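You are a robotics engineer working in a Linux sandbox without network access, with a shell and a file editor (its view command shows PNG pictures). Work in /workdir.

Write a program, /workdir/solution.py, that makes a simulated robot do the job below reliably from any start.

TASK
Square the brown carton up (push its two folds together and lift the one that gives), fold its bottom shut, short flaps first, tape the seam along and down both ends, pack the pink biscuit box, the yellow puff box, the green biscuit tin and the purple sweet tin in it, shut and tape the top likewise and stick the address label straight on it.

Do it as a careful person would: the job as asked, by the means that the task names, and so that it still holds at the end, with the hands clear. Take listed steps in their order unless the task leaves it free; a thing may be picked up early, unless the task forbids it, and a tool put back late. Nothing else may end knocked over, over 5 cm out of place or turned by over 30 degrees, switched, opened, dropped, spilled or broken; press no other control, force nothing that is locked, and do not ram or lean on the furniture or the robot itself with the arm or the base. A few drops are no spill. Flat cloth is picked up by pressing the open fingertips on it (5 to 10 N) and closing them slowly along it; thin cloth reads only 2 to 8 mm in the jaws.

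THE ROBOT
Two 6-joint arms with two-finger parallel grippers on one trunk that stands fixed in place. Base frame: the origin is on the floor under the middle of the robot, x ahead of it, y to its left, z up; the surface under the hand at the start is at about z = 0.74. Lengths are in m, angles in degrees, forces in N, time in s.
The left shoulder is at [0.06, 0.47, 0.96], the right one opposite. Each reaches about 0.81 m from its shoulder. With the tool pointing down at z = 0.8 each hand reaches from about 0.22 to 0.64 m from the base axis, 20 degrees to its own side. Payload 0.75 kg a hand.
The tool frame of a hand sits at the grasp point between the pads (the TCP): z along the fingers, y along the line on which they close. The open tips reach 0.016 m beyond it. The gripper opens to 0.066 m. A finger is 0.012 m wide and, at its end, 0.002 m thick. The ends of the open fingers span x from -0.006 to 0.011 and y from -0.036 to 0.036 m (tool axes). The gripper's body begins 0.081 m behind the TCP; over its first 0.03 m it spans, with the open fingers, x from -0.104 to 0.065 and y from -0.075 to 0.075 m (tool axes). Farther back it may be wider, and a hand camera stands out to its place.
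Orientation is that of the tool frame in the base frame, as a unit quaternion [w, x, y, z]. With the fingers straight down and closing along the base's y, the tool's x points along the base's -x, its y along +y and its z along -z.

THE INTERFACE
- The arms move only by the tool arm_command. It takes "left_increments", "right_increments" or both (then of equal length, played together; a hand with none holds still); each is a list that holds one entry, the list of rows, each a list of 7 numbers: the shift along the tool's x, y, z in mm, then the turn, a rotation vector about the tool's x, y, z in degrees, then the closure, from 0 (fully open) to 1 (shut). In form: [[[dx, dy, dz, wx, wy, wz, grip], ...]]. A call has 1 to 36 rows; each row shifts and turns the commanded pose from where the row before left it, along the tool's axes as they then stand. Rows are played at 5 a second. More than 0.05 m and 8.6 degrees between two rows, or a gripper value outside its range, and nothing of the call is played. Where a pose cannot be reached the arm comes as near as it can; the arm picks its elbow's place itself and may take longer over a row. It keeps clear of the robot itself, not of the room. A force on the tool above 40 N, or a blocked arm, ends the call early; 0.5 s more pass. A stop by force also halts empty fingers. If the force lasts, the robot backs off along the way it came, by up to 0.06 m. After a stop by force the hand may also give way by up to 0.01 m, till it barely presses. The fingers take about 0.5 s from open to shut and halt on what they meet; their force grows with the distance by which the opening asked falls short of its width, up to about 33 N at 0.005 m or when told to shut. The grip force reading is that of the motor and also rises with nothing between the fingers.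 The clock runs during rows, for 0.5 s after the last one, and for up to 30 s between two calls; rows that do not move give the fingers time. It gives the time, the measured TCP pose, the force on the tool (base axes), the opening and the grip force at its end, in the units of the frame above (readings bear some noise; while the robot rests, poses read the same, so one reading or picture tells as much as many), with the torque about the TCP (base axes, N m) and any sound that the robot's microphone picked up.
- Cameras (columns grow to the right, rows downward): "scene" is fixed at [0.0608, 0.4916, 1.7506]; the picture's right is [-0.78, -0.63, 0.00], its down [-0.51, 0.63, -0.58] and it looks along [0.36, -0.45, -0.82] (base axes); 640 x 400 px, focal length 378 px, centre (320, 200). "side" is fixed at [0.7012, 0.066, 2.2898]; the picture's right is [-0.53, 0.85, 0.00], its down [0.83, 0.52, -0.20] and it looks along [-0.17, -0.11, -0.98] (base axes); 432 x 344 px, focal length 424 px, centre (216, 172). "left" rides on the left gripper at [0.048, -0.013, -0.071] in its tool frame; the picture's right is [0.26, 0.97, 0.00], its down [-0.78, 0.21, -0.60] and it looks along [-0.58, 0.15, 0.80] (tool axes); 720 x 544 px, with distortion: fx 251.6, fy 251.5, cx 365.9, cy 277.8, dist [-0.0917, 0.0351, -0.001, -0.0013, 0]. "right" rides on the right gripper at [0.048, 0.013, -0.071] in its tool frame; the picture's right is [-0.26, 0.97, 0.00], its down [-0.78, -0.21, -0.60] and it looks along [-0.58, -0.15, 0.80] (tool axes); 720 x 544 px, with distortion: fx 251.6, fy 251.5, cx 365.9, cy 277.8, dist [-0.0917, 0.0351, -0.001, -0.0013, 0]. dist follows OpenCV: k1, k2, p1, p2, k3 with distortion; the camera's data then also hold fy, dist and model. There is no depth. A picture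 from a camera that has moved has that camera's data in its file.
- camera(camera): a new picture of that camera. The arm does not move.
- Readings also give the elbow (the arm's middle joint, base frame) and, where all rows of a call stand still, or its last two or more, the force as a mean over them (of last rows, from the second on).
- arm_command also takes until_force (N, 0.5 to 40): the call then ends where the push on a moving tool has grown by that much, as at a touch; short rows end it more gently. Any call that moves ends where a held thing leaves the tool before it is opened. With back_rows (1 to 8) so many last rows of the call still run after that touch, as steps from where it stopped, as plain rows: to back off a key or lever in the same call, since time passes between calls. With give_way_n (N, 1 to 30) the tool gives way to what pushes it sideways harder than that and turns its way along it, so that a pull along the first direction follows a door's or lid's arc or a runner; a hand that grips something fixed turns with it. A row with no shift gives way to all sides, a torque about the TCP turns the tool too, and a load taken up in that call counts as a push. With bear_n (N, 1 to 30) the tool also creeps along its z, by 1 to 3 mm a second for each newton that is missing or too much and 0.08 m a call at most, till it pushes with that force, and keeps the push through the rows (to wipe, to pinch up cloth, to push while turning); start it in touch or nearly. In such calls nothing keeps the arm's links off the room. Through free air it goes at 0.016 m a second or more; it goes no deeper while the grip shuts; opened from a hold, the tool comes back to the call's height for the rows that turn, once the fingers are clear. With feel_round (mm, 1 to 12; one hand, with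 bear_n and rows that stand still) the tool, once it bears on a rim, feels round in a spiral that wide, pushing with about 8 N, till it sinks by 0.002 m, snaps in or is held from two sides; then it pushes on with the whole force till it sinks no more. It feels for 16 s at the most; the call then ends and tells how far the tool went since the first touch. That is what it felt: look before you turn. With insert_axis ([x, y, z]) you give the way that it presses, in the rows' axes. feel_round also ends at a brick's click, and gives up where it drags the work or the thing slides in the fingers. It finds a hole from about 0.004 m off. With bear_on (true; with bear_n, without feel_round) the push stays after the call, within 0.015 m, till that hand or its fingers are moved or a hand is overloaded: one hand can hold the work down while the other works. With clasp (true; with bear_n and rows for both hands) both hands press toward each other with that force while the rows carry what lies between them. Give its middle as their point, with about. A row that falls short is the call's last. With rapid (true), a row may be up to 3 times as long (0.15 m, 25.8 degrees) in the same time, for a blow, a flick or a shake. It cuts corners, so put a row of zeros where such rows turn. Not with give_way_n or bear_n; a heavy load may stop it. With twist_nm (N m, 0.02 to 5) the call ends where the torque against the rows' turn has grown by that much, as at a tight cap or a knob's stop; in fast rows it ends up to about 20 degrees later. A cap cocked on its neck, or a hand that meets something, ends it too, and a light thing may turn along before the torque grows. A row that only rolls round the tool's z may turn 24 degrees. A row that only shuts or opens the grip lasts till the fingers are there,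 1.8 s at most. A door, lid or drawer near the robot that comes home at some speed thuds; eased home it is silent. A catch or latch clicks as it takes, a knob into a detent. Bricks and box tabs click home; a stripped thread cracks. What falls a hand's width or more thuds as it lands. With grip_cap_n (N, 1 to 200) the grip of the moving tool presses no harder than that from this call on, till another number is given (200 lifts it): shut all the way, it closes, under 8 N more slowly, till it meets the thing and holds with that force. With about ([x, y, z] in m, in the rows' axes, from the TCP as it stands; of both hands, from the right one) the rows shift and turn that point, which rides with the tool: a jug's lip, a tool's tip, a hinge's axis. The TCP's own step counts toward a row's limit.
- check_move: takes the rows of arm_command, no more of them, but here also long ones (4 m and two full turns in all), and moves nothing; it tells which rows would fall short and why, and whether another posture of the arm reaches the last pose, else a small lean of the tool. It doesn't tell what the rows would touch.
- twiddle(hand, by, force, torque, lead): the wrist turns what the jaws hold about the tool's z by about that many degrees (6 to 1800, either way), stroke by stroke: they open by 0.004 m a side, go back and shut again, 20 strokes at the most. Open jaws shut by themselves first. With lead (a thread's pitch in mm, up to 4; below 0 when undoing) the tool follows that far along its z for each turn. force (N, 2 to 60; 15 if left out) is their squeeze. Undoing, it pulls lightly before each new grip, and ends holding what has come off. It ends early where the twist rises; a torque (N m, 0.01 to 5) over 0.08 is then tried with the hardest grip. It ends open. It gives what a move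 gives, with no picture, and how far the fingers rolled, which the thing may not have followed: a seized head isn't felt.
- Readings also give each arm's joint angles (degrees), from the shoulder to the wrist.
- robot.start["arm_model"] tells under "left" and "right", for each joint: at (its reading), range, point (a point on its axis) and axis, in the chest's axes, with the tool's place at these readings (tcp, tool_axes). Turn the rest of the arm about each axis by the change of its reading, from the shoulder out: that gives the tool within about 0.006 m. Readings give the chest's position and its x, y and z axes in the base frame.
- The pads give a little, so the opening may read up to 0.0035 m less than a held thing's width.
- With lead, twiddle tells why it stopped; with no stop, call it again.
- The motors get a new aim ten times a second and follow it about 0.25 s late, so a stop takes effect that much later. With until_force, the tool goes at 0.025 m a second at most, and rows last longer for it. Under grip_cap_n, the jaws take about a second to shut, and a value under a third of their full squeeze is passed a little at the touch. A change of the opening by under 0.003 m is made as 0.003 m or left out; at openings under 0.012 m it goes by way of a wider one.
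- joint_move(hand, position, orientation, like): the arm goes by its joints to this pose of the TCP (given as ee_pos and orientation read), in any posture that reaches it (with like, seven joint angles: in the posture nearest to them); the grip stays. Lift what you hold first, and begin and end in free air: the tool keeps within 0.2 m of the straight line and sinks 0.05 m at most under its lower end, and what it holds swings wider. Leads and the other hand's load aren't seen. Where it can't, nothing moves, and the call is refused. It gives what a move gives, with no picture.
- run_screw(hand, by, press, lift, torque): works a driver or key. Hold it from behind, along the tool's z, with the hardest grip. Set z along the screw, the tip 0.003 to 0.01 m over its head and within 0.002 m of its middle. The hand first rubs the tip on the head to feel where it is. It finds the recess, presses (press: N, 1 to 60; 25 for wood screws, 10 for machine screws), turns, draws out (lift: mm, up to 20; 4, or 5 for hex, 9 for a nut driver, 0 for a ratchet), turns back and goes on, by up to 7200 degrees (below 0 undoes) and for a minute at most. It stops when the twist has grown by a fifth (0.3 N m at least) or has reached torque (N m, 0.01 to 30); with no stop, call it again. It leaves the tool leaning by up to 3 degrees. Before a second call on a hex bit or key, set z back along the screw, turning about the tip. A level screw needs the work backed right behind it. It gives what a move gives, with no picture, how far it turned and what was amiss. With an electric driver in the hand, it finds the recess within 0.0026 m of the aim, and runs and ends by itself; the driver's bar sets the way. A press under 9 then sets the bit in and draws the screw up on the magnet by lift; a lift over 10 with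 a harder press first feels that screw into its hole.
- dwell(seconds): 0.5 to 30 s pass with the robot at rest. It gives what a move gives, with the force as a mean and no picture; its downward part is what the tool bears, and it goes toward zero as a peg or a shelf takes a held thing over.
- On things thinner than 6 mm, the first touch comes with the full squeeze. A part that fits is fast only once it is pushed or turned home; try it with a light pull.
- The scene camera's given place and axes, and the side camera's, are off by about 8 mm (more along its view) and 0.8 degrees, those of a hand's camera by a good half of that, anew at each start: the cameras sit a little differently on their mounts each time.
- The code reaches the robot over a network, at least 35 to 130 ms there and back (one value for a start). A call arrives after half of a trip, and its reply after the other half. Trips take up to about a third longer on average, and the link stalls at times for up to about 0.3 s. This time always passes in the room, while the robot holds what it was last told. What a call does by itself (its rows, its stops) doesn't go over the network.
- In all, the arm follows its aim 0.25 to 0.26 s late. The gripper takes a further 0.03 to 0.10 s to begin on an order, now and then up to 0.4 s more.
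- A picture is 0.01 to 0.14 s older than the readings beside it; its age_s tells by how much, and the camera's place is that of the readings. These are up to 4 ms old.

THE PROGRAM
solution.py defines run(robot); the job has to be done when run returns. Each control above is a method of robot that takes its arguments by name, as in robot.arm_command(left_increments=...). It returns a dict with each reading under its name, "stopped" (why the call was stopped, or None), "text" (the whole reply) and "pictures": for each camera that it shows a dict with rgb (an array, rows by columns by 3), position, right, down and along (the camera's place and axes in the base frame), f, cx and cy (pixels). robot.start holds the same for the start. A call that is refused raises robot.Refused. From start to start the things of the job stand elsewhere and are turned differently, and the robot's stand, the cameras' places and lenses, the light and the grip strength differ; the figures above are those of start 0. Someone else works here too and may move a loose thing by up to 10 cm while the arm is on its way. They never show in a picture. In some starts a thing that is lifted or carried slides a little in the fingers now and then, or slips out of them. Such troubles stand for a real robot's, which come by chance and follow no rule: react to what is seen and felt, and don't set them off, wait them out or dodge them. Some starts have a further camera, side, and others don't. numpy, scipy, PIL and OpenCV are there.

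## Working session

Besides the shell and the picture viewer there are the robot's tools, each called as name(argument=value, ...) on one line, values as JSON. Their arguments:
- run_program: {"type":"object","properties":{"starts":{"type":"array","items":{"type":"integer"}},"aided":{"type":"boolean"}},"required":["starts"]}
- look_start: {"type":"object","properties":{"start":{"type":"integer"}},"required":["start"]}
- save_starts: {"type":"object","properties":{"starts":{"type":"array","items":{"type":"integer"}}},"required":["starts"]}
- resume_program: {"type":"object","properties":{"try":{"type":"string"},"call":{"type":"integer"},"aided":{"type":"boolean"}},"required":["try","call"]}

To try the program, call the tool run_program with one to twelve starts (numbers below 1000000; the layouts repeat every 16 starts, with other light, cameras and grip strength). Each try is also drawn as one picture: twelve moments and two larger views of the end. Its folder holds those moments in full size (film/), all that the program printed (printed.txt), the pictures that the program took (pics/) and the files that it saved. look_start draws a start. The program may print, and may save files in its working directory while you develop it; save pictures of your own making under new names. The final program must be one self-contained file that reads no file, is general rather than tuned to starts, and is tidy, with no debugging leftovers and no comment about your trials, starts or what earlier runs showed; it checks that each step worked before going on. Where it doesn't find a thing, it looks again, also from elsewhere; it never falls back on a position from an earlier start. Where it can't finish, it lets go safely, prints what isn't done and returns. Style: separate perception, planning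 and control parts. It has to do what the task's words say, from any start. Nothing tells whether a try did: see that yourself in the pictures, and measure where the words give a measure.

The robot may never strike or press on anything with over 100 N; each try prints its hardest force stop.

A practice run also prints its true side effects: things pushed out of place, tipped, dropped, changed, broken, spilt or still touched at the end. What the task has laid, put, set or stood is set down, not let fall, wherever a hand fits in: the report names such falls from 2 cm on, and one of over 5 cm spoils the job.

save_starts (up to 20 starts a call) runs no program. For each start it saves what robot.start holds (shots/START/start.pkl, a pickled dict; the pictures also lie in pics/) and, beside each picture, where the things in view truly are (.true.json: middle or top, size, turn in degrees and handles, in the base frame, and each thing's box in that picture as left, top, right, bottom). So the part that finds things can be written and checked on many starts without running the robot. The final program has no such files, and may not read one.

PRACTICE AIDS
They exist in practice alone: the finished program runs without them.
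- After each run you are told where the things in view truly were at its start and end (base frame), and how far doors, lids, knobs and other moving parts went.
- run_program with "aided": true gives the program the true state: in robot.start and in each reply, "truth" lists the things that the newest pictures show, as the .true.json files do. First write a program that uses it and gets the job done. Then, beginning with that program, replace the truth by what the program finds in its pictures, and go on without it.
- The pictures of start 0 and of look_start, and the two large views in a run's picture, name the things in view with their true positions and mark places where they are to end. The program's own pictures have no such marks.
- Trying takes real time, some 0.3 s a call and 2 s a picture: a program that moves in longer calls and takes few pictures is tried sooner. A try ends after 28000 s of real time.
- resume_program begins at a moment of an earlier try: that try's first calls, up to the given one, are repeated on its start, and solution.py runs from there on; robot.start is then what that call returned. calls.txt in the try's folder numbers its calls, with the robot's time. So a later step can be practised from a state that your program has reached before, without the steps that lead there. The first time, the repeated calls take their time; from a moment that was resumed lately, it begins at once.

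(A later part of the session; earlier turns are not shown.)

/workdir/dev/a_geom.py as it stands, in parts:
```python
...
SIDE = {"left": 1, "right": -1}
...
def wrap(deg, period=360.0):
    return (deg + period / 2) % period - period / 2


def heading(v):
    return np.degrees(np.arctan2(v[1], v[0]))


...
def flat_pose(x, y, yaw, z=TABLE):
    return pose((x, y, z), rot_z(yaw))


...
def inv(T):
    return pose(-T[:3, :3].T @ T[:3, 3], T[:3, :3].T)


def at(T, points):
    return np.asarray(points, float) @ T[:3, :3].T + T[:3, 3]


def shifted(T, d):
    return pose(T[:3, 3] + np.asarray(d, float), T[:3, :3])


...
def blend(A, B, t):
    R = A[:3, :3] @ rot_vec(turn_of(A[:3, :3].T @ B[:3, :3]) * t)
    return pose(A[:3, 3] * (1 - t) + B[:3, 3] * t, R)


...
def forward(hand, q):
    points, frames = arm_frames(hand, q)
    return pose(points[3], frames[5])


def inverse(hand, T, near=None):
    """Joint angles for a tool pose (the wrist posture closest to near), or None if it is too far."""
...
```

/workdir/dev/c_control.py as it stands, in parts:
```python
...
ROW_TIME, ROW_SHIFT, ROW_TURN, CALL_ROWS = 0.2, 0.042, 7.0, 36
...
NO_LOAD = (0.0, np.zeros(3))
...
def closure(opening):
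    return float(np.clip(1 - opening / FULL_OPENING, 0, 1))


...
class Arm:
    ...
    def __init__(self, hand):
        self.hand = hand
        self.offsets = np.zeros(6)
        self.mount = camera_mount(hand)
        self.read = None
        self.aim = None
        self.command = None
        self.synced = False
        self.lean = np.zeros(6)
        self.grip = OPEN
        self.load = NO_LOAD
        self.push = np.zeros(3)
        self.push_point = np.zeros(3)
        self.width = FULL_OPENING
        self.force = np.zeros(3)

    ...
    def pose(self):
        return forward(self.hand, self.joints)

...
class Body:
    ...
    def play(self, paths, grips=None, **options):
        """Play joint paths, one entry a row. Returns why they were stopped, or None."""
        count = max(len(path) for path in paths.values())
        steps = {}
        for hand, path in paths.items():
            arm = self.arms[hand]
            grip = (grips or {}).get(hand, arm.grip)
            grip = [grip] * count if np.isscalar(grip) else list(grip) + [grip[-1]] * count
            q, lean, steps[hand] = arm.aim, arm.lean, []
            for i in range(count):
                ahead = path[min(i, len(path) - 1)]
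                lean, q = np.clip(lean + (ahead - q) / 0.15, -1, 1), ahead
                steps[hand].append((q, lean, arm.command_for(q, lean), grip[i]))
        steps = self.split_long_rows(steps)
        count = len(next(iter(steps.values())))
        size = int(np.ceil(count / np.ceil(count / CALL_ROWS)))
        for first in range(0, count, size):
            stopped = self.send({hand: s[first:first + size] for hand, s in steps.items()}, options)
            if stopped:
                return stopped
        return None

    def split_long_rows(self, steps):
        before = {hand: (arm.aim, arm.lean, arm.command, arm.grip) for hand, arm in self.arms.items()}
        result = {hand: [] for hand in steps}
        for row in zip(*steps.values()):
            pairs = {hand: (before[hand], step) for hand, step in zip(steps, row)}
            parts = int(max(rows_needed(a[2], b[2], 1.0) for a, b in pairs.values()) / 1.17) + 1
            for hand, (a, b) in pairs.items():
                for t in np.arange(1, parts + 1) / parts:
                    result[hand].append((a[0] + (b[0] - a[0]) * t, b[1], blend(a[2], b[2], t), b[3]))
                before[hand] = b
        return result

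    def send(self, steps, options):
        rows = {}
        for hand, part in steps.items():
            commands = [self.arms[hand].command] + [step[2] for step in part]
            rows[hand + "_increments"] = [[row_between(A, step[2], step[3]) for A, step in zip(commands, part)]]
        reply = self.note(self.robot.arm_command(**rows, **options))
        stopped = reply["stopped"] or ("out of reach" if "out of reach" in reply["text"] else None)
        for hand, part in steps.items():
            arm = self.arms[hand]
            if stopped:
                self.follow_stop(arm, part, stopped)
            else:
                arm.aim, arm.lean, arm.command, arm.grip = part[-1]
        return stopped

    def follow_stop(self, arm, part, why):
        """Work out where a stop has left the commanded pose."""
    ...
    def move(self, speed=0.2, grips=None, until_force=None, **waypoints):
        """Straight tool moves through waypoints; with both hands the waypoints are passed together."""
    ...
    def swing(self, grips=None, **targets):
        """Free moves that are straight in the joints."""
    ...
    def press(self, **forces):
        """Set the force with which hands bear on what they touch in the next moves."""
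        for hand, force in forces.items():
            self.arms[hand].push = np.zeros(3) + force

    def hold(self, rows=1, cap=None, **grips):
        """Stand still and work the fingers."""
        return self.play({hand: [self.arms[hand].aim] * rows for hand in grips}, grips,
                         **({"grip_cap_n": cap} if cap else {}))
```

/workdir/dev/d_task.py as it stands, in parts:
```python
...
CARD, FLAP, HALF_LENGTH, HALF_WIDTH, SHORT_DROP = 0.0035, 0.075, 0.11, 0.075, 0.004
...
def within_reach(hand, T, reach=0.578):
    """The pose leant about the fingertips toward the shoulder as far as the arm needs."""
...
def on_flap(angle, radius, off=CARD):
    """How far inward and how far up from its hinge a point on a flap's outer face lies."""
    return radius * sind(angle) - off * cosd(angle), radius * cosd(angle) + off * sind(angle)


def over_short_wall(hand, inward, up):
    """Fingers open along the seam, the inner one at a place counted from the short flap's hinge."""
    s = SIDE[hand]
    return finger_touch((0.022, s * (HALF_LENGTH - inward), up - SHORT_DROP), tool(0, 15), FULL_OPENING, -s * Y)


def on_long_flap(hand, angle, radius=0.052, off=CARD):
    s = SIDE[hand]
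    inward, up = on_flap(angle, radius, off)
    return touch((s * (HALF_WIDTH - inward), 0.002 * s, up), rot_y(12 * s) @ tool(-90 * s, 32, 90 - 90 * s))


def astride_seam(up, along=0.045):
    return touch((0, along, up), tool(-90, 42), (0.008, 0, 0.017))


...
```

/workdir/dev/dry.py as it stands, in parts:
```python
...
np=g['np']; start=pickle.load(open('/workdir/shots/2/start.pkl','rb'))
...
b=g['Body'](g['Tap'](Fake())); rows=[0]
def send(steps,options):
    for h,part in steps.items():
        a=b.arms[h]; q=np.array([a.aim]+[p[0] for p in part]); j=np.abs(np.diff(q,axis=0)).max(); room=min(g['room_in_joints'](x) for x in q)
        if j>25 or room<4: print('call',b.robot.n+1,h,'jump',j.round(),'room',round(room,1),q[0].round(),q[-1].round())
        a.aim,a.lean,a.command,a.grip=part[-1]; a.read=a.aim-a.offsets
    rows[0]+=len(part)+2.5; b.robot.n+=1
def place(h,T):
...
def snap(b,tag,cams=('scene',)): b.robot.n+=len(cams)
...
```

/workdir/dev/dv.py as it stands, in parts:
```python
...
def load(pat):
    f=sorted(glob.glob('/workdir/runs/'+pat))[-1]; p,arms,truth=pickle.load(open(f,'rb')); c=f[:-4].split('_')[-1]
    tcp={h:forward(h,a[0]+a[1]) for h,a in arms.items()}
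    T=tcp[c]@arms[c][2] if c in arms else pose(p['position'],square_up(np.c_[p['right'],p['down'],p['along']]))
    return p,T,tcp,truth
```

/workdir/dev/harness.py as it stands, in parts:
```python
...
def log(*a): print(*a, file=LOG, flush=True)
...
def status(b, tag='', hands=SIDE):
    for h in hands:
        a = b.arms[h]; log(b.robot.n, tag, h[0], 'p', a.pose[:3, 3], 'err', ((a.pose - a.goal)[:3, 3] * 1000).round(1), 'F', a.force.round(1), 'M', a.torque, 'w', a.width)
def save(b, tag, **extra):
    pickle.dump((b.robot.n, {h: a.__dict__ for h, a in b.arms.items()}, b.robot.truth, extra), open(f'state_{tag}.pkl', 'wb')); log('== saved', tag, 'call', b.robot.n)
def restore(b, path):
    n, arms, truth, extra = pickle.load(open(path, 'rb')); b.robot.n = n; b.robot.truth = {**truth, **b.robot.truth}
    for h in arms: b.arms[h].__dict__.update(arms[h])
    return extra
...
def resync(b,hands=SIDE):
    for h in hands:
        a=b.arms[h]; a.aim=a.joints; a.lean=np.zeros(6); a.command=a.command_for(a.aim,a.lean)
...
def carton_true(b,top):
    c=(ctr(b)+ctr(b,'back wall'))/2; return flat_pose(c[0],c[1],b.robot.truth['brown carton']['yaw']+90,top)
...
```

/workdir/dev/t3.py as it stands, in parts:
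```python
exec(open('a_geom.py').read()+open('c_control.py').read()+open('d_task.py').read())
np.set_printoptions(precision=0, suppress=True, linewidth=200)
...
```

View /workdir/v/a.png

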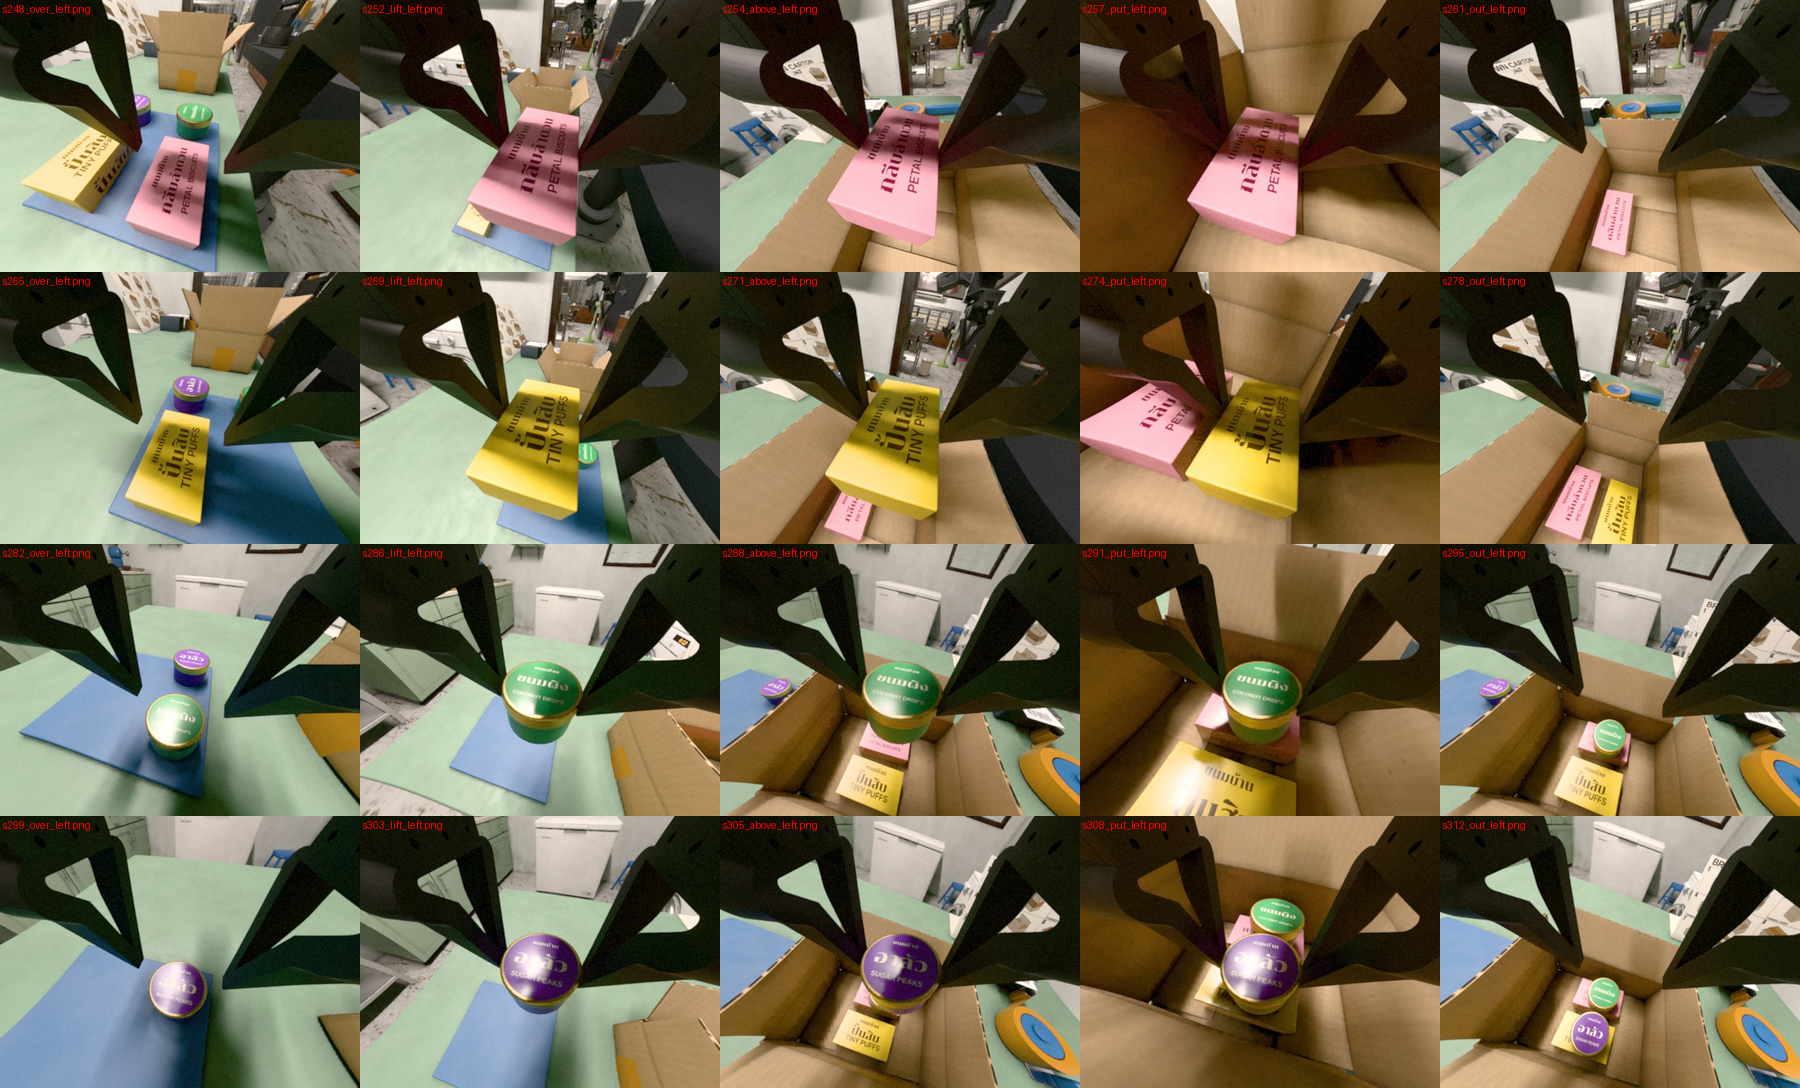

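```bash
cd /workdir/runs; for r in 017 021 034 035 038 049; do echo "=== $r"; sed -n '/^def experiment/,$p' ${r}_start2/solution.py; done
```

```text
=== 017
def experiment(b):
    restore(b,'../015_start2/state_at.pkl')
    L,R=b.arms['left'],b.arms['right']
    y0=-0.06-0.07; C=(0.008,0,0.017)
    Tl=cp((0.449,0.164-0.07,0.7455),tool(-90,20,180),C)
    b.move(0.06,right=shifted(vee(26,y0,up=0.008),(0,-0.003,0)))
    b.move(0.04,left=Tl); snap(b,'pushed')
    y0=b.robot.truth['brown carton']['centre'][1]-0.11
    Tl=cp((0.449,y0+0.224,0.760),tool(-90,53),(-0.003,0,0.017))
    b.move(0.15,left=shifted(L.goal,(0,0.01,0.12))); b.swing(left=inverse('left',shifted(Tl,(0,0.005,0.10)),np.array([19,22,103,65,55,-111])))
    b.move(0.08,left=[shifted(Tl,(0,0.004,0.005)),Tl],right=vee(26,y0,up=0.008)); status(b,'at')
    b.move(0.03,left=shifted(Tl,(0,0,-0.008))); Tl0=L.goal; status(b,'low'); save(b,'at')
    last=26
    for t,up,fy,fz in ((60,0.003,3,-2),(80,0,4,-4),(93,0,4,-10)):
        R.push=np.array([0,fy,fz]); L.push=np.array([0,-2,0])
        b.move(0.05,left=Tl0,right=[vee(a,y0,up=up) for a in np.linspace(last,t,7)[1:]]); last=t; status(b,f'a{t}'); snap(b,f'a{t}')
    save(b,'a94')
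    R.push=np.array([0,3,-13]); b.hold(3,right=R.grip); L.push=np.zeros(3)
    b.move(0.05,left=shifted(Tl,(0,0.02,0.01))); b.move(0.15,left=shifted(Tl,(0,0.18,0.12))); status(b,'alone'); snap(b,'alone')
    if ang(b,'left wall')<85: return
    for t,fy,fz in ((105,2,-10),(120,1,-6),(135,0,-4),(150,0,-3)):
        R.push=np.array([0,fy,fz])
        b.move(0.05,right=[vee(a,y0) for a in np.linspace(last,t,5)[1:]]); last=t; status(b,f'a{t}',['right']); snap(b,f'a{t}'); save(b,f'a{t}')
    R.push=np.zeros(3)
    for t in (120,90,70):
        b.move(0.05,right=[vee(a,y0,up=0.004) for a in np.linspace(last,t,5)[1:]]) if t>70 else b.move(0.05,right=shifted(R.goal,(0,-0.08,0.02))); last=t; snap(b,f'r{t}')
    b.robot.dwell(seconds=10); snap(b,'w'); save(b,'free')
=== 021
def experiment(b):
    begin(b); save(b,'begin')
    G=flat_pose(0.46,-0.37,10,0.769); g=lambda x,y,z=0: at(G,(x,y,z))
    for k,(t,d,R) in enumerate([(g(0,0),0.26,tool(10,0)),(g(0.125,-0.02),0.17,tool(10,0)),(g(0.02,0),0.17,tool(10,0)),(g(-0.09,-0.017),0.16,tool(10,0)),
            (g(0.1,0),0.22,tool(-80,50,180)),(g(0.0,0),0.24,tool(-80,50,180)),(g(0.1,-0.02),0.22,tool(100,50,180)),(g(0.0,-0.02),0.24,tool(100,50,180))]):
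        T=eye(b,'right',t,d,R); log(T[:3,3])
        goto(b,'right',shifted(T,(0,0,0.08 if k>3 else 0.0))) if k in(4,6) else None
        if k in (4,6): b.move(0.1,right=T)
        else: goto(b,'right',T)
        b.hold(1,right=0); snap(b,f'g{k}',['right'])
        if k in(3,5): b.move(0.2,right=shifted(T,(0,0,0.12)))
=== 034
def experiment(b):
    restore(b,'../017_start2/state_a135.pkl'); L,R=b.arms['left'],b.arms['right']
    R.push=np.zeros(3); T=R.goal
    for d in ((0,-0.015,0.03),(0,-0.04,0.05),(0,-0.07,0.07),(0,-0.11,0.09)):
        b.move(0.04,right=shifted(T,d)); status(b,'up',['right']); snap(b,'up')
    b.robot.dwell(seconds=10); snap(b,'wait'); save(b,'free')
=== 035
def experiment(b):
    restore(b,'../034_start2/state_free.pkl'); L,R=b.arms['left'],b.arms['right']
    c=(ctr(b)+ctr(b,'back wall'))/2; th=ang(b,'left wall'); log(c,th)
    K0=pose(c,np.c_[Y,Z,X]); back=pose((0,0,-0.075))
    def G(h,th): return pose((SIDE[h]*0.11,0,0),rot_z(90-th))@pose((SIDE[h]*0.002,0.005,-0.1195+0.04),np.c_[Y,Z,X].T@tool(0,58))
    near={'left':[68,31,107,-78,51,127],'right':[66,27,116,-84,49,132]}
    b.move(0.15,left=shifted(L.goal,(0,0,0.08)))
    b.swing(grips={'left':0,'right':0},**{h:inverse(h,shifted(K0@G(h,th)@back,(0,0.04*SIDE[h],0.09)),np.array(near[h])) for h in SIDE})
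    b.move(0.12,**{h:K0@G(h,th)@back for h in SIDE}); b.move(0.08,**{h:K0@G(h,th) for h in SIDE})
    b.hold(3,left=SHUT,right=SHUT); status(b,'pinch'); snap(b,'pinch')
    x,y=c[:2]
    Ks=[pose((x+(0.37-x)*a/90,y,0.74+0.012+0.1235*sind(a)+0.0785*cosd(a)),rot_y(a)@K0[:3,:3]) for a in range(0,91,10)]
    b.move(0.1,**{h:[K@G(h,88) for K in Ks+[shifted(Ks[-1],(0,0,-0.012))]] for h in SIDE}); status(b,'down'); snap(b,'down')
    b.hold(3,left=closure(0.03),right=closure(0.03))
    b.move(0.1,**{h:pose(b.arms[h].goal[:3,3]+[-0.01,0,0.065],tool(180,10,180)) for h in SIDE}); snap(b,'free'); save(b,'stands')
    F={h:hinge(b,h+' bottom flap') for h in SIDE}
    def P(h,a,r=0.05,tilt=20,off=0.0035,roll=180):
        return cp(onflap(F[h],a,r,off=off),tool(heading(F[h][:3,0]),tilt,roll),(-0.003,0,0.017))
    for h in SIDE: log(h,inverse(h,P(h,0),b.arms[h].aim),inverse(h,P(h,90),b.arms[h].aim))
    b.swing(grips={'left':0,'right':0},**{h:inverse(h,P(h,0,0.10,off=0.03),b.arms[h].aim) for h in SIDE})
    b.move(0.1,**{h:P(h,0,off=0.015) for h in SIDE}); last=0
    for a in (30,60,90):
        b.move(0.05,**{h:[P(h,t) for t in np.linspace(last,a,4)] for h in SIDE}); last=a; status(b,f'a{a}'); snap(b,f'a{a}')
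    save(b,'a90',F=F)
    for a in (105,120,135):
        b.move(0.04,**{h:[P(h,t,r=0.04) for t in np.linspace(last,a,3)] for h in SIDE}); last=a; status(b,f'a{a}'); snap(b,f'a{a}')
    b.move(0.05,**{h:[P(h,t) for t in (110,90,60,40)] for h in SIDE}); snap(b,'rel',['scene','left']); save(b,'rel',F=F)
=== 038
def experiment(b):
    restore(b,'../035_start2/state_stands.pkl'); L,R=b.arms['left'],b.arms['right']
    c=(ctr(b)+ctr(b,'back wall'))/2; S=pose((c[0],c[1],0.9085)); log(c)
    Rt=tool(0,15,0)
    def tip(h,v,z,w=0.066):
        s=SIDE[h]; return S@finger((0.022,s*(0.11-v),z),Rt,w,-s*Y)
    def short(h,a,r=0.045,off=0.0035): return tip(h,r*sind(a)-off*cosd(a),r*cosd(a)+off*sind(a))
    b.swing(grips={'left':0,'right':0},**{h:inverse(h,short(h,0,0.11,off=0.035),(40,10,90,0,70,40)) for h in SIDE})
    b.move(0.1,**{h:short(h,0,0.055,off=0.02) for h in SIDE}); last=0
    for a,f in ((40,(3,0)),(80,(1,2))):
        for h in SIDE: b.arms[h].push=np.array([0,-SIDE[h]*f[0],-f[1]])
        b.move(0.05,**{h:[short(h,t,0.047) for t in np.linspace(last,a,5)] for h in SIDE}); last=a; status(b,f'a{a}'); snap(b,f'a{a}')
    for h in SIDE: b.arms[h].push=np.array([0,0,-3.])
    b.move(0.05,**{h:[tip(h,0.045,-0.01),tip(h,0.04,-0.03)] for h in SIDE}); status(b,'down'); snap(b,'down'); save(b,'down',S=S)
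    for h in SIDE: b.arms[h].push=np.array([0,0,-0.])
    for ws in ((0.058,0.05,0.04,0.03),(0.024,0.018,0.018),(0.012,0.012)):
        b.play({h:b.arms[h].joints_along([tip(h,max(w-0.004,0) if w<0.04 else 0.038,-0.03,w) for w in ws]) for h in SIDE},{h:[closure(w) for w in ws] for h in SIDE}); status(b,f'w{ws[-1]}'); snap(b,f'w{ws[-1]*1000:.0f}')
    save(b,'pinched',S=S)
    ws=(0.03,0.05,0.066,0.066)
    b.play({h:b.arms[h].joints_along([tip(h,w-0.008,-0.03,w) for w in ws]) for h in SIDE},{h:[closure(w) for w in ws] for h in SIDE})
    b.move(0.1,**{h:tip(h,0.055,0.10) for h in SIDE}); snap(b,'rel'); b.hold(10,left=0); snap(b,'rel2'); save(b,'rel',S=S)
=== 049
def experiment(b):
    S=restore(b,'../038_start2/state_down.pkl')['S']; L,R=b.arms['left'],b.arms['right']; S=shifted(S,(0,0,0.004)); L.synced=R.synced=True
    b.press(left=0,right=0); ws=[closure(w) for w in (0.05,0.036,0.024,0.016,0.011,0.011)]
    b.hold(6,left=ws,right=ws); status(b,'pinch'); snap(b,'pinch')
    S2=flat_pose(0.425,-0.035,40,0.9125); rel={h:inv(S)@b.arms[h].goal for h in SIDE}
    way=[shifted(blend(S,S2,t),(0,0,0.012)) for t in np.linspace(0,1,6)]+[S2]
    b.move(0.08,**{h:[W@rel[h] for W in way] for h in SIDE}); status(b,'moved'); snap(b,'moved'); S=S2
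    b.hold(4,left=0,right=0)
    b.move(0.1,**{h:[S@over_short_wall(h,0.05,0.01),within_reach(h,S@over_short_wall(h,0.03,0.11))] for h in SIDE}); b.resync(*SIDE); snap(b,'short'); save(b,'short',S=S)
    S=carton_true(b,0.9125); log(S)
    b.swing(grips={'left':closure(0.002),'right':closure(0.002)},**{h:inverse(h,within_reach(h,S@on_long_flap(h,0,0.105,0.025)),b.arms[h].aim) for h in SIDE}); log(L.aim,R.aim)
    b.move(0.1,**{h:S@on_long_flap(h,0,0.055,0.022) for h in SIDE}); last=0
    for a,f in ((40,(5,2)),(70,(2,5)),(92,(0,8))):
        b.press(**{h:S[:3,:3]@(-SIDE[h]*f[0],0,-f[1]) for h in SIDE})
        b.move(0.05,**{h:[S@on_long_flap(h,t) for t in np.linspace(last,a,5)] for h in SIDE}); last=a; status(b,f'a{a}'); snap(b,f'a{a}')
    b.press(left=0,right=0)
    b.move(0.1,**{h:[S@on_long_flap(h,60),S@on_long_flap(h,35),S@shifted(on_long_flap(h,35),(0,0.05*SIDE[h],0.06))] for h in SIDE}); snap(b,'rel'); save(b,'long',S=S)
    S=carton_true(b,0.9125)
    b.move(0.15,left=S@astride_seam(0.08),right=shifted(R.goal,(-0.05,-0.12,0)),grips={'left':0})
    b.move(0.05,left=S@astride_seam(0.03)); b.press(left=-12*Z); b.move(0.05,left=S@astride_seam(0.0)); status(b,'held'); snap(b,'held')
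    G=flat_pose(0.46,-0.37,10,0.769); T=G@GUN_GRASP; G=about(T[:3,3],rot_z(-12))@G; T=G@GUN_GRASP
    goto(b,'right',shifted(T,(0,0,0.2)),near=(10,10,100,0,70,-170),grip=closure(0.045)); b.move(0.1,right=[shifted(T,(0,0,0.02)),T]); status(b,'at',['right'])
    b.hold(5,right=SHUT); G=shifted(G,(-0.05,0,0)); b.move(0.05,right=G@GUN_GRASP)
    R.load=(0.25,np.zeros(3)); b.move(0.1,right=gun_raising(G)); status(b,'up'); log(R.aim)
    R.load=GUN_LOAD; b.move(0.1,right=shifted(R.goal,(0,0,0.15))); S=carton_true(b,0.9125)
    goto(b,'right',S@with_roller(0,-0.15,0.04,-45),near=(20,20,100,-40,-50,40)); b.move(0.12,right=S@with_roller(0,-0.14,-0.06,-72)); snap(b,'ready'); save(b,'ready',S=S)
    log('gun-model',((gun_true(b)-R.pose@inv(GUN_GRASP))[:3,3]*1000).round(1))
```

```bash
cd /workdir/runs; for r in 050 051 053 054; do echo "=== $r"; awk '/^def gs\(/{f=1;getline;getline;next} f' ${r}_start2/solution.py | head -60;  done; echo; sed -n '/^def experiment/,$p' 050_start2/solution.py; grep -n -A6 "def vee" 017_start2/solution.py 034_start2/solution.py | head -40
```

```text
=== 050
=== 051
def experiment(b):
    S=restore(b,'../050_start2/state_ready.pkl')['S']; L,R=b.arms['left'],b.arms['right']; b.S=S
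    R.push_point=(inv(GUN_GRASP)@ROLLER)[:3,3]; V=S[:3,:3]
    E=HALF_LENGTH+CARD; r=ROLLER_RADIUS
    b.press(left=-18*Z); b.hold(2,left=0)
    b.move(0.04,right=S@with_roller(0,-E-r-0.002,-0.055,-72))
    b.press(right=V@(0,7,0)); b.move(0.02,right=S@with_roller(0,-E-r,-0.055,-72)); b.hold(2,right=1); gs(b,'touch')
    b.move(0.03,right=S@with_roller(0,-E-r,-0.01,-72)); gs(b,'wall')
    for a,p in ((30,-65),(60,-50),(90,-35)):
        b.press(right=V@(0,7*cosd(a),-8*sind(a)))
        b.move(0.04,right=[S@with_roller(0,-E-r*cosd(t),CARD+r*sind(t),p) for t in (a-30,a-15,a)][(a>30):])
    gs(b,'edge')
    b.move(0.04,right=S@with_roller(0,-0.05,CARD+r,-20)); gs(b,'top1'); save(b,'top1',S=S)
    b.press(left=0); b.move(0.08,left=[S@astride_seam(0.025),S@beside_seam(0.03),S@beside_seam(0.008)]); b.press(left=-15*Z); b.move(0.04,left=S@beside_seam(0.0)); gs(b,'beside'); save(b,'beside',S=S)
    b.move(0.04,right=S@with_roller(0,0.03,CARD+r,-10)); gs(b,'top2')
    b.move(0.04,right=S@with_roller(0,0.10,CARD+r,10)); gs(b,'top3'); save(b,'top3',S=S)
=== 053
def experiment(b):
    S=restore(b,'../051_start2/state_top3.pkl')['S']; L,R=b.arms['left'],b.arms['right']; b.S=S
    V=S[:3,:3]; E=HALF_LENGTH+CARD; r=ROLLER_RADIUS
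    b.press(right=V@(0,1.5,-7)); b.move(0.04,right=S@with_roller(0,E,CARD+r,20)); gs(b,'top4')
    b.press(right=V@(0,0,-4)); b.move(0.03,right=S@with_roller(0,E+r+0.008,CARD+r*0.5,20)); gs(b,'over')
    b.press(right=0); b.move(0.03,right=S@with_roller(0,E+r+0.006,-0.005,20)); gs(b,'down')
    b.press(right=V@(0,-6,0)); b.move(0.03,right=S@with_roller(0,E+r,-0.005,20));b.hold(1,right=1); gs(b,'press')
    b.move(0.03,right=S@with_roller(0,E+r,-0.025,20)); gs(b,'w1')
    b.move(0.03,right=S@with_roller(0,E+r,-0.05,20)); gs(b,'w2'); save(b,'w2',S=S)
    for p in (10,0,-10,-20):
        b.move(0.04,right=S@with_roller(0,E+r,-0.05,p)); gs(b,f'p{p}')
    b.press(right=0); b.move(0.04,right=S@with_roller(0,E+r+0.03,-0.05,-20)); gs(b,'off',('left','scene'))
    b.press(left=0); b.move(0.1,left=S@beside_seam(0.05)); 
    b.move(0.1,right=[S@with_roller(0,E+r+0.05,0.03,-20),S@with_roller(0,0.0,0.12,-20)]); gs(b,'away',('left','scene')); save(b,'away',S=S)
=== 054
def look_at(b,hand,target,azimuth,down,dist,near=None):
    R=tool(azimuth,90-down+0)   # optical axis is 36 deg toward -x of the fingers
    m=b.arms[hand].mount; R=tool(azimuth,90-down-30); d=R@m[:3,2]
    return pose(np.asarray(target)-d*dist-R@m[:3,3],R)
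def experiment(b):
    S=restore(b,'../053_start2/state_away.pkl')['S']; L,R=b.arms['left'],b.arms['right']; b.S=S
    G=flat_pose(0.46,-0.37,10,0.769); ps=gun_raising(shifted(G,(-0.05,0,0))); T=G@pose(GUN_GRASP[:3,3],rot_x(6)@GUN_GRASP[:3,:3])
    goto(b,'right',shifted(ps[-1],(0,0,0.2)),near=(-15,20,110,-70,-80,-10)); b.move(0.15,right=shifted(ps[-1],(0,0,0.01))); R.load=(0.25,np.zeros(3))
    b.move(0.1,right=ps[::-1]); gs(b,'laid'); b.move(0.05,right=T); R.load=NO_LOAD; b.hold(2,right=1); gs(b,'slid')
    b.hold(4,right=closure(0.05)); b.move(0.1,right=T@pose((0,0,-0.15))); snap(b,'left'); log(b.robot.truth['blue tape gun'])
    goto(b,'right',pose((0.40,-0.38,1.0),tool(10,0)),near=(10,0,100,0,80,0),grip=0)
    b.move(0.15,left=shifted(L.goal,(0,0.1,0.08)))
    goto(b,'left',look_at(b,'left',at(S,(0,0.11,-0.03)),-50,40,0.2),near=(30,0,100,0,60,0),grip=0); snap(b,'end',('left',))
    goto(b,'right',look_at(b,'right',at(S,(0,-0.11,-0.03)),110,55,0.2),near=(30,0,100,0,60,0)); snap(b,'end',('right','scene')); save(b,'taped',S=S)

def experiment(b):
    S=restore(b,'../049_start2/state_long.pkl')['S']; L,R=b.arms['left'],b.arms['right']
    S=carton_true(b,0.9125)
    b.move(0.15,left=S@astride_seam(0.08),right=shifted(R.goal,(-0.05,-0.12,0.05)),grips={'left':0})
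    b.move(0.05,left=S@astride_seam(0.03)); b.press(left=-12*Z); b.move(0.05,left=S@astride_seam(0.0)); status(b,'held'); snap(b,'held')
    G=flat_pose(0.46,-0.37,10,0.769); T=G@pose(GUN_GRASP[:3,3],rot_x(6)@GUN_GRASP[:3,:3])
    goto(b,'right',pose((0.40,-0.38,1.0),tool(10,0)))
    goto(b,'right',T@pose((0,0,-0.15)),near=(10,10,100,-170,-70,0),grip=closure(0.05)); b.move(0.1,right=[T@pose((0,0,-0.02)),T]); status(b,'at',['right']); log(R.aim); snap(b,'at')
    b.hold(5,right=SHUT);  status(b,'shut',['right']); snap(b,'shut'); G=shifted(G,(-0.05,0,0)); ps=gun_raising(G); b.move(0.05,right=ps[0]); status(b,'back',['right']); snap(b,'back')
    R.load=(0.25,np.zeros(3)); b.move(0.1,right=ps[1:]); status(b,'up'); log(R.aim); snap(b,'up')
    R.load=GUN_LOAD; b.move(0.1,right=shifted(R.goal,(0,0,0.15))); S=carton_true(b,0.9125)
    goto(b,'right',S@with_roller(0,-0.15,0.04,-45),near=(20,20,100,-40,-50,40)); b.move(0.12,right=S@with_roller(0,-0.14,-0.06,-72)); snap(b,'ready'); save(b,'ready',S=S)
    log('gun-model',((gun_true(b)-R.pose@inv(GUN_GRASP))[:3,3]*1000).round(1), R.aim)
017_start2/solution.py:465:def vee(t,y0,x=0.449,w=0.04,tilt=25,up=0.0):
017_start2/solution.py-466-    R=tool(90,tilt,90)
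017_start2/solution.py-467-    if R[0,0]>0: R=tool(90,tilt,-90)
017_start2/solution.py-468-    P=np.array([x,y0-0.15*cosd(t),0.7435+0.15*sind(t)]); u=np.array([0,cosd(tilt),sind(tilt)])
017_start2/solution.py-469-    n=np.array([0,-sind(t),-cosd(t)]) if t>90-tilt else -u
017_start2/solution.py-470-    rhs=[x,P[2]+0.0035+up-w/2*u[2],0.0035+P@n+w/2*u@n]
017_start2/solution.py-471-    M=np.linalg.solve(np.array([X,Z,n]),rhs)
```

```bash
cd /workdir/dev; cat > e9.py <<'E'
def up_true(b,z=0.8385):
    S=carton_true(b,z); return flat_pose(S[0,3],S[1,3],wrap(heading(S[:3,0]),180),z)
def goods(b,S):
    log('   goods',[ (at(inv(S),b.robot.truth[n]['centre']),b.robot.truth[n]['tilt']) for n in ('pink biscuit box','yellow puff box','green biscuit tin','purple sweet tin')])
def experiment(b):
    restore(b,'../065_start2/state_packed.pkl'); L,R=b.arms['left'],b.arms['right']; S=up_true(b)
    def short(h,a,r=0.047,off=CARD): return S@over_short_wall(h,*on_flap(a,r,off))
    b.swing(grips={'left':0,'right':0},**{h:inverse(h,short(h,0,0.11,0.035),np.array((40,10,90,0,70,40))) for h in SIDE})
    b.move(0.1,**{h:short(h,0,0.055,0.02) for h in SIDE}); last=0
    for a,f in ((40,(3,0)),(80,(1,2))):
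        b.press(**{h:S[:3,:3]@(0,-SIDE[h]*f[0],-f[1]) for h in SIDE})
        b.move(0.05,**{h:[short(h,t) for t in np.linspace(last,a,5)] for h in SIDE}); last=a; status(b,f'a{a}'); snap(b,f'a{a}')
    b.press(left=-3*Z,right=-3*Z)
    b.move(0.05,**{h:[S@over_short_wall(h,0.045,-0.01),S@over_short_wall(h,0.04,-0.03)] for h in SIDE}); status(b,'down'); snap(b,'down')
    b.press(left=0,right=0); ws=[closure(w) for w in (0.05,0.036,0.024,0.016,0.011,0.011)]
    b.hold(6,cap=200,left=ws,right=ws); status(b,'pinch'); snap(b,'pinch'); goods(b,S)
    S2=flat_pose(0.425,-0.035,40,0.8385); rel={h:inv(S)@b.arms[h].goal for h in SIDE}
    way=[shifted(blend(S,S2,t),(0,0,0.002)) for t in np.linspace(0,1,6)]+[S2]
    b.move(0.06,**{h:[W@rel[h] for W in way] for h in SIDE}); status(b,'moved'); snap(b,'moved'); S=S2; goods(b,S)
    b.hold(4,left=0,right=0)
    b.move(0.1,**{h:[S@over_short_wall(h,0.05,0.01),within_reach(h,S@over_short_wall(h,0.03,0.11))] for h in SIDE}); b.resync(*SIDE); snap(b,'short'); save(b,'short',S=S)
    S=up_true(b); log(S); goods(b,S)
    b.swing(grips={'left':closure(0.002),'right':closure(0.002)},**{h:inverse(h,within_reach(h,S@on_long_flap(h,0,0.105,0.065)),b.arms[h].aim) for h in SIDE}); log(L.aim,R.aim)
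    b.move(0.1,**{h:S@on_long_flap(h,0,0.048,0.065) for h in SIDE}); snap(b,'out'); last=0
    for a,f in ((0,(4,0)),(40,(6,2)),(70,(3,6)),(95,(0,9))):
        b.press(**{h:S[:3,:3]@(-SIDE[h]*f[0],0,-f[1]) for h in SIDE})
        b.move(0.05,**{h:[S@on_long_flap(h,t) for t in np.linspace(last,a,5)] for h in SIDE}); last=a; status(b,f'a{a}'); snap(b,f'a{a}')
    b.press(left=0,right=0)
    b.move(0.1,**{h:[S@on_long_flap(h,60),S@on_long_flap(h,30),S@shifted(on_long_flap(h,25),(0,0.05*SIDE[h],0.06))] for h in SIDE}); snap(b,'rel'); save(b,'long',S=S)
E
./mk e9.py; python3 dry.py
```

```text
Traceback (most recent call last):
  File "/workdir/dev/dry.py", line 21, in <module>
    g['experiment'](b); print('dry ok, calls',b.robot.n,'seconds',rows[0]*0.2)
    ~~~~~~~~~~~~~~~^^^
  File "solution.py", line 621, in experiment
    b.move(0.1,**{h:S@on_long_flap(h,0,0.048,0.065) for h in SIDE}); snap(b,'out'); last=0
    ~~~~~~^^^^^^^^^^^^^^^^^^^^^^^^^^^^^^^^^^^^^^^^^^^^^^^^^^^^^^^^^
  File "solution.py", line 394, in move
    paths = {hand: self.arms[hand].joints_along(p) for hand, p in poses.items()}
                   ~~~~~~~~~~~~~~~~~~~~~~~~~~~~^^^
  File "solution.py", line 267, in joints_along
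    raise Trouble(f"the {self.hand} hand cannot reach {np.round(T[:3, 3], 3)}")
sol.Trouble: the left hand cannot reach [0.559 0.02  0.928]
```

resume_program(try="065_start2", call=315, aided=true)

```text
start 2: the program ran to its end; ended at 450 s after 18 calls; force stops 0; side effects: none; picture: runs/066_start2/film.png
truly, at the start (base frame, m): brown carton middle [0.45, 0.045, 0.742], turned -90.0 degrees; pink biscuit box middle [0.372, 0.39, 0.766], turned -90.0 degrees; brown carton inside top [0.407, 0.045, 0.818], turned -90.0 degrees; yellow puff box middle [0.468, 0.39, 0.766], turned -90.0 degrees; green biscuit tin middle [0.372, 0.282, 0.766], turned -90.0 degrees; purple sweet tin middle [0.468, 0.282, 0.766], turned -90.0 degrees; address label middle [0.654, -0.345, 0.815], turned -90.0 degrees; order board middle [0.42, 0.345, 0.744], turned -90.0 degrees; brown carton back bottom flap middle [0.363, -0.105, 0.751], turned to 0.0 degrees (shut 90.0, open 0.0); brown carton front bottom flap middle [0.363, 0.045, 0.742], turned to 0.0 degrees (shut 90.0, open 0.0); brown carton left bottom flap middle [0.367, 0.08, 0.748], turned to 0.0 degrees (shut 90.0, open 0.0); brown carton right bottom flap middle [0.367, -0.14, 0.744], turned to -0.0 degrees (shut 90.0, open 0.0); brown carton back wall middle [0.45, -0.105, 0.751], turned to 178.0 degrees (shut 90.0, open 0.0); brown carton left wall middle [0.45, 0.08, 0.748], turned to 2.0 degrees (shut 90.0, open 0.0); brown carton right wall middle [0.45, -0.14, 0.744], turned to 2.0 degrees (shut 90.0, open 0.0); brown carton back top flap middle [0.536, -0.105, 0.751], turned to 0.0 degrees (shut 90.0, open 0.0)
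truly, at the end (base frame, m): brown carton middle [0.497, 0.006, 0.79], turned -77.0 degrees; pink biscuit box middle [0.457, -0.007, 0.765], turned -75.0 degrees; brown carton inside top [0.422, -0.012, 0.748], turned -77.0 degrees; yellow puff box middle [0.39, -0.021, 0.765], turned -77.0 degrees; green biscuit tin middle [0.455, -0.013, 0.802], turned -77.0 degrees; purple sweet tin middle [0.395, -0.026, 0.802], turned -76.0 degrees; address label middle [0.654, -0.345, 0.815], turned -90.0 degrees; brown carton front top flap middle [0.515, 0.01, 0.871], turned to -30.0 degrees (shut 90.0, open 0.0); brown carton back top flap middle [0.327, -0.04, 0.869], turned to -34.5 degrees (shut 90.0, open 0.0); brown carton back wall middle [0.349, -0.035, 0.79], turned to 92.4 degrees (shut 90.0, open 0.0); brown carton right top flap middle [0.438, -0.087, 0.832], turned to 93.6 degrees (shut 90.0, open 0.0); brown carton left top flap middle [0.407, 0.058, 0.831], turned to 95.2 degrees (shut 90.0, open 0.0); brown carton back bottom flap middle [0.386, -0.026, 0.742], turned to 90.3 degrees (shut 90.0, open 0.0); brown carton front bottom flap middle [0.46, -0.003, 0.742], turned to 90.3 degrees (shut 90.0, open 0.0); brown carton right wall middle [0.448, -0.124, 0.79], turned to 87.6 degrees (shut 90.0, open 0.0); brown carton left wall middle [0.397, 0.094, 0.79], turned to 87.6 degrees (shut 90.0, open 0.0)
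truly, parts that move: brown carton back bottom flap turns from 90 (shut) to 0 (open) degrees: 0 at the start, 0 to 90.4 on the way, 90.3 at the end; brown carton front bottom flap turns from 90 (shut) to 0 (open) degrees: 0 at the start, 0 to 90.4 on the way, 90.3 at the end; brown carton left bottom flap turns from 90 (shut) to 0 (open) degrees: 0 at the start, 0 to 94.2 on the way, 90 at the end; brown carton right bottom flap turns from 90 (shut) to 0 (open) degrees: -0 at the start, -0 to 93.9 on the way, 90 at the end; brown carton back wall turns from 90 (shut) to 0 (open) degrees: 178 at the start, 92.4 to 178 on the way, 92.4 at the end; brown carton left wall turns from 90 (shut) to 0 (open) degrees: 2 at the start, 2 to 87.6 on the way, 87.6 at the end; brown carton right wall turns from 90 (shut) to 0 (open) degrees: 2 at the start, 2 to 87.6 on the way, 87.6 at the end; brown carton back top flap turns from 90 (shut) to 0 (open) degrees: 0 at the start, -34.7 to 0 on the way, -34.5 at the end
EXC
```

```bash
cd /workdir; dev/last "s*scene.png" -c 6 -s 1.0 --crop 170,60,470,360 | cut -c1-260
```

```text
066_start2/
318 a40 l p [0.438 0.125 0.889] err [ 1.8  3.3 -0.5] F [-3.6  8.9  1.6] M [-0.08 -0.03 -0.08] w 0.0653
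318 a40 r p [ 0.441 -0.114  0.891] err [ 0.5 -2.8  1.5] F [-4.4 -9.5  1.1] M [0.1  0.   0.08] w 0.0653
319 a40 carton [0.498, 0.009, 0.79] yaw -89.0 tilt 90 bbf~90 btf=-35 bw=92 fbf=90 ftf=-30 lbf=90 ltf=39 lw=88 rbf=90 rtf=38 rw=88 
320 a80 l p [0.439 0.108 0.863] err [2.4 4.3 0.1] F [-3.4  5.   3.9] M [ 0.01  0.12 -0.01] w 0.0657
320 a80 r p [ 0.44  -0.095  0.863] err [-0.2 -1.9 -0.6] F [-4.5 -7.4  4.2] M [-0.03  0.14  0.07] w 0.0653
321 a80 carton [0.498, 0.009, 0.79] yaw -89.0 tilt 90 bbf~90 btf=-35 bw=92 fbf=90 ftf=-30 lbf=90 ltf=76 lw=88 rbf=90 rtf=79 rw=88 
322 down l p [0.439 0.109 0.823] err [1.8 0.  1.6] F [1.3 0.4 5.4] M [-0.09  0.12  0.02] w 0.066
322 down r p [ 0.441 -0.097  0.825] err [1.1 1.8 3.2] F [0.8 0.  5.8] M [ 0.06  0.1  -0.03] w 0.066
323 down carton [0.498, 0.009, 0.79] yaw -89.0 tilt 90 bbf=90 btf~-35 bw=92 fbf=90 ftf=-30 lbf=90 ltf=124 lw=88 rbf=90 rtf=122 rw=88 
   ! 324 437.9 stopped in row 5 (right hand): the held thing left the tool; the commanded pose is now the measured one
324 pinch l p [0.442 0.116 0.821] err [0. 0. 0.] F [-0.6  1.8  3.6] M [0.   0.1  0.06] w 0.0116
324 pinch r p [ 0.445 -0.103  0.822] err [0. 0. 0.] F [-0.7 -1.6  3.8] M [-0.01  0.07 -0.02] w 0.0211
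325 pinch carton [0.504, 0.01, 0.79] yaw -89.0 tilt 90 bbf=90 btf~-35 bw=92 fbf=90 ftf=-30 lbf=90 ltf=164 lw=88 rbf=90 rtf=153 rw=88 
   goods [(array([ 0.044,  0.   , -0.074]), 0), (array([-0.025,  0.   , -0.074]), 0), (array([ 0.035, -0.005, -0.036]), 0), (array([-0.022, -0.005, -0.036]), 0)]
   ! 326 439.6 stopped in row 2 (left hand): the held thing left the tool; the commanded pose is now the measured one
326 moved l p [0.435 0.116 0.821] err [0. 0. 0.] F [ 1.5 -2.   5.3] M [0.08 0.13 0.03] w 0.0083
326 moved r p [ 0.453 -0.104  0.822] err [0. 0. 0.] F [2.7 4.3 2.1] M [-0.07  0.06 -0.06] w 0.0139
327 moved carton [0.503, 0.013, 0.79] yaw -85.0 tilt 90 bbf=90 btf~-35 bw=92 fbf=90 ftf=-30 lbf=90 ltf=170 lw=88 rbf=90 rtf=159 rw=88 
   goods [(array([ 0.055,  0.008, -0.074]), 0), (array([-0.001,  0.048, -0.074]), 0), (array([ 0.045,  0.009, -0.036]), 0), (array([-0.001,  0.041, -0.036]), 0)]
332 short carton [0.497, 0.006, 0.79] yaw -77.0 tilt 90 bbf=90 btf=-34 bw=92 fbf~90 ftf=-30 lbf=90 ltf=95 lw=88 rbf=90 rtf=94 rw=88 
== saved short call 332
[[ 0.974 -0.225  0.     0.423]
 [ 0.225  0.974  0.    -0.015]
 [ 0.     0.     1.     0.839]
 [ 0.     0.     0.     1.   ]]
   goods [(array([ 0.035, -0.   , -0.074]), 0), (array([-0.034,  0.001, -0.074]), 0), (array([ 0.032, -0.006, -0.036]), 0), (array([-0.03 , -0.005, -0.036]), 0)]
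[ 33.333  46.939  46.473  33.86   58.108 -47.342] [ 54.42    7.455 107.416  27.06   38.103 110.495]
Traceback (most recent call last):
  File "solution.py", line 563, in run
    try: experiment(b)
         ~~~~~~~~~~^^^
  File "solution.py", line 621, in experiment
    b.move(0.1,**{h:S@on_long_flap(h,0,0.048,0.065) for h in SIDE}); snap(b,'out'); last=0
    ~~~~~~^^^^^^^^^^^^^^^^^^^^^^^^^^^^^^^^^^^^^^^^^^^^^^^^^^^^^^^^^
  File "solution.py", line 394, in move
    paths = {hand: self.arms[hand].joints_along(p) for hand, p in poses.items()}
                   ~~~~~~~~~~~~~~~~~~~~~~~~~~~~^^^
  File "solution.py", line 267, in joints_along
    raise Trouble(f"the {self.hand} hand cannot reach {np.round(T[:3, 3], 3)}")
<run_path>.Trouble: the left hand cannot reach [0.56  0.028 0.901]
```

View /workdir/v/a.png

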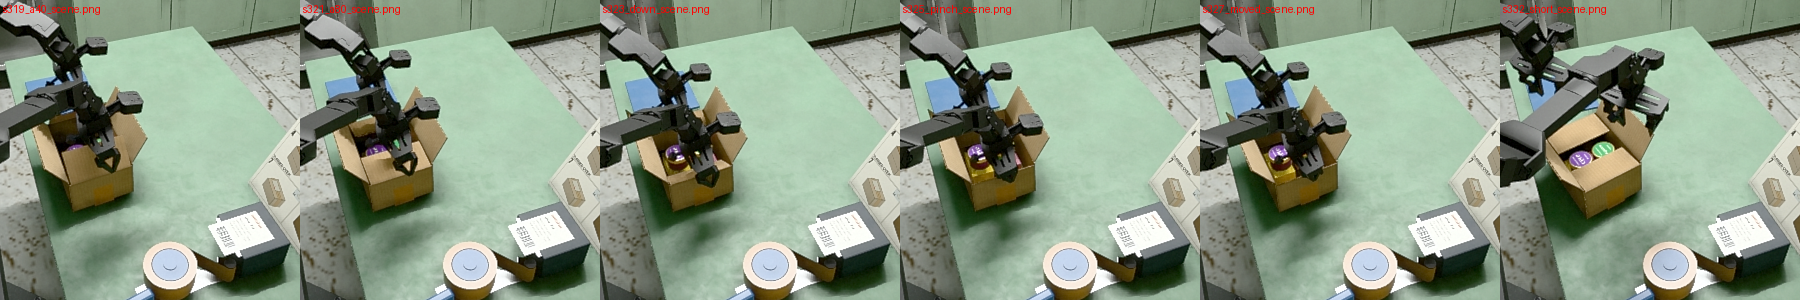

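```bash
cd /workdir/dev; python3 - <<'E'
s=open('c_control.py').read()
old=s[s.index("        steps = self.split_long_rows(steps)\n        count = len("):s.index("    def split_long_rows")]
new='''        while any(steps.values()):
            steps = self.split_long_rows(steps)
            count = len(next(iter(steps.values())))
            size = int(np.ceil(count / np.ceil(count / CALL_ROWS)))
            stopped, done = self.send({hand: s[:size] for hand, s in steps.items()}, options)
            if stopped and not self.only_card_gave_way(stopped):
                return stopped
            steps = {hand: s[done:] for hand, s in steps.items()}
        return None

    def only_card_gave_way(self, stopped):
        """A flap that folds away between the fingers is reported like a lost load."""
        return "left the tool" in stopped and not any(arm.carries for arm in self.arms.values())

'''
s=s.replace(old,new)
s=s.replace('''        for hand, part in steps.items():
            arm = self.arms[hand]
            if stopped:
                self.follow_stop(arm, part, stopped)
            else:
                arm.aim, arm.lean, arm.command, arm.grip = part[-1]
        return stopped

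    def follow_stop(self, arm, part, why):
        """Work out where a stop has left the commanded pose."""
        measured = forward(arm.hand, arm.read)
        digits = why.split("row ")[1].split()[0].strip(":,;") if "row " in why else ""
        row = min(int(digits), len(part)) - 1 if digits.isdigit() else len(part) - 1
''','''        done = len(part)
        digits = stopped.split("row ")[1].split()[0].strip(":,;") if "row " in (stopped or "") else ""
        if digits.isdigit():
            done = int(np.clip(int(digits), 1, done))
        for hand, part in steps.items():
            arm = self.arms[hand]
            if stopped:
                self.follow_stop(arm, part, done - 1, stopped)
            else:
                arm.aim, arm.lean, arm.command, arm.grip = part[-1]
        return stopped, done

    def follow_stop(self, arm, part, row, why):
        """Work out where a stop has left the commanded pose."""
        measured = forward(arm.hand, arm.read)
''')
s=s.replace("        self.load = NO_LOAD\n","        self.load = NO_LOAD\n        self.carries = False\n")
open('c_control.py','w').write(s)
s=open('dry.py').read()
s=s.replace("rows[0]+=len(part)+2.5; b.robot.n+=1","rows[0]+=len(part)+2.5; b.robot.n+=1; return None,len(part)")
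open('dry.py','w').write(s)
s=open('e9.py').read()
s=s.replace("S=up_true(b); log(S); goods(b,S)","S=up_true(b) if not DRY else S; log(S); goods(b,S)").replace("def experiment(b):","DRY='dry' in os.getcwd()\ndef experiment(b):")
s=s.replace("S2=flat_pose(0.425,-0.035,40,0.8385)","S2=flat_pose(0.425,-0.035,42,0.8385)")
s+='''    S=up_true(b) if not DRY else S
    b.move(0.15,left=S@astride_seam(0.08),right=shifted(R.goal,(-0.05,-0.12,0.05)),grips={'left':0})
    b.move(0.05,left=S@astride_seam(0.03)); b.press(left=-12*Z); b.move(0.05,left=S@astride_seam(0.0)); status(b,'held'); snap(b,'held'); save(b,'held',S=S)
'''
open('e9.py','w').write(s)
E
./mk e9.py; python3 dry.py
```

```text
dry ok, calls 347 seconds 31.900000000000002
```

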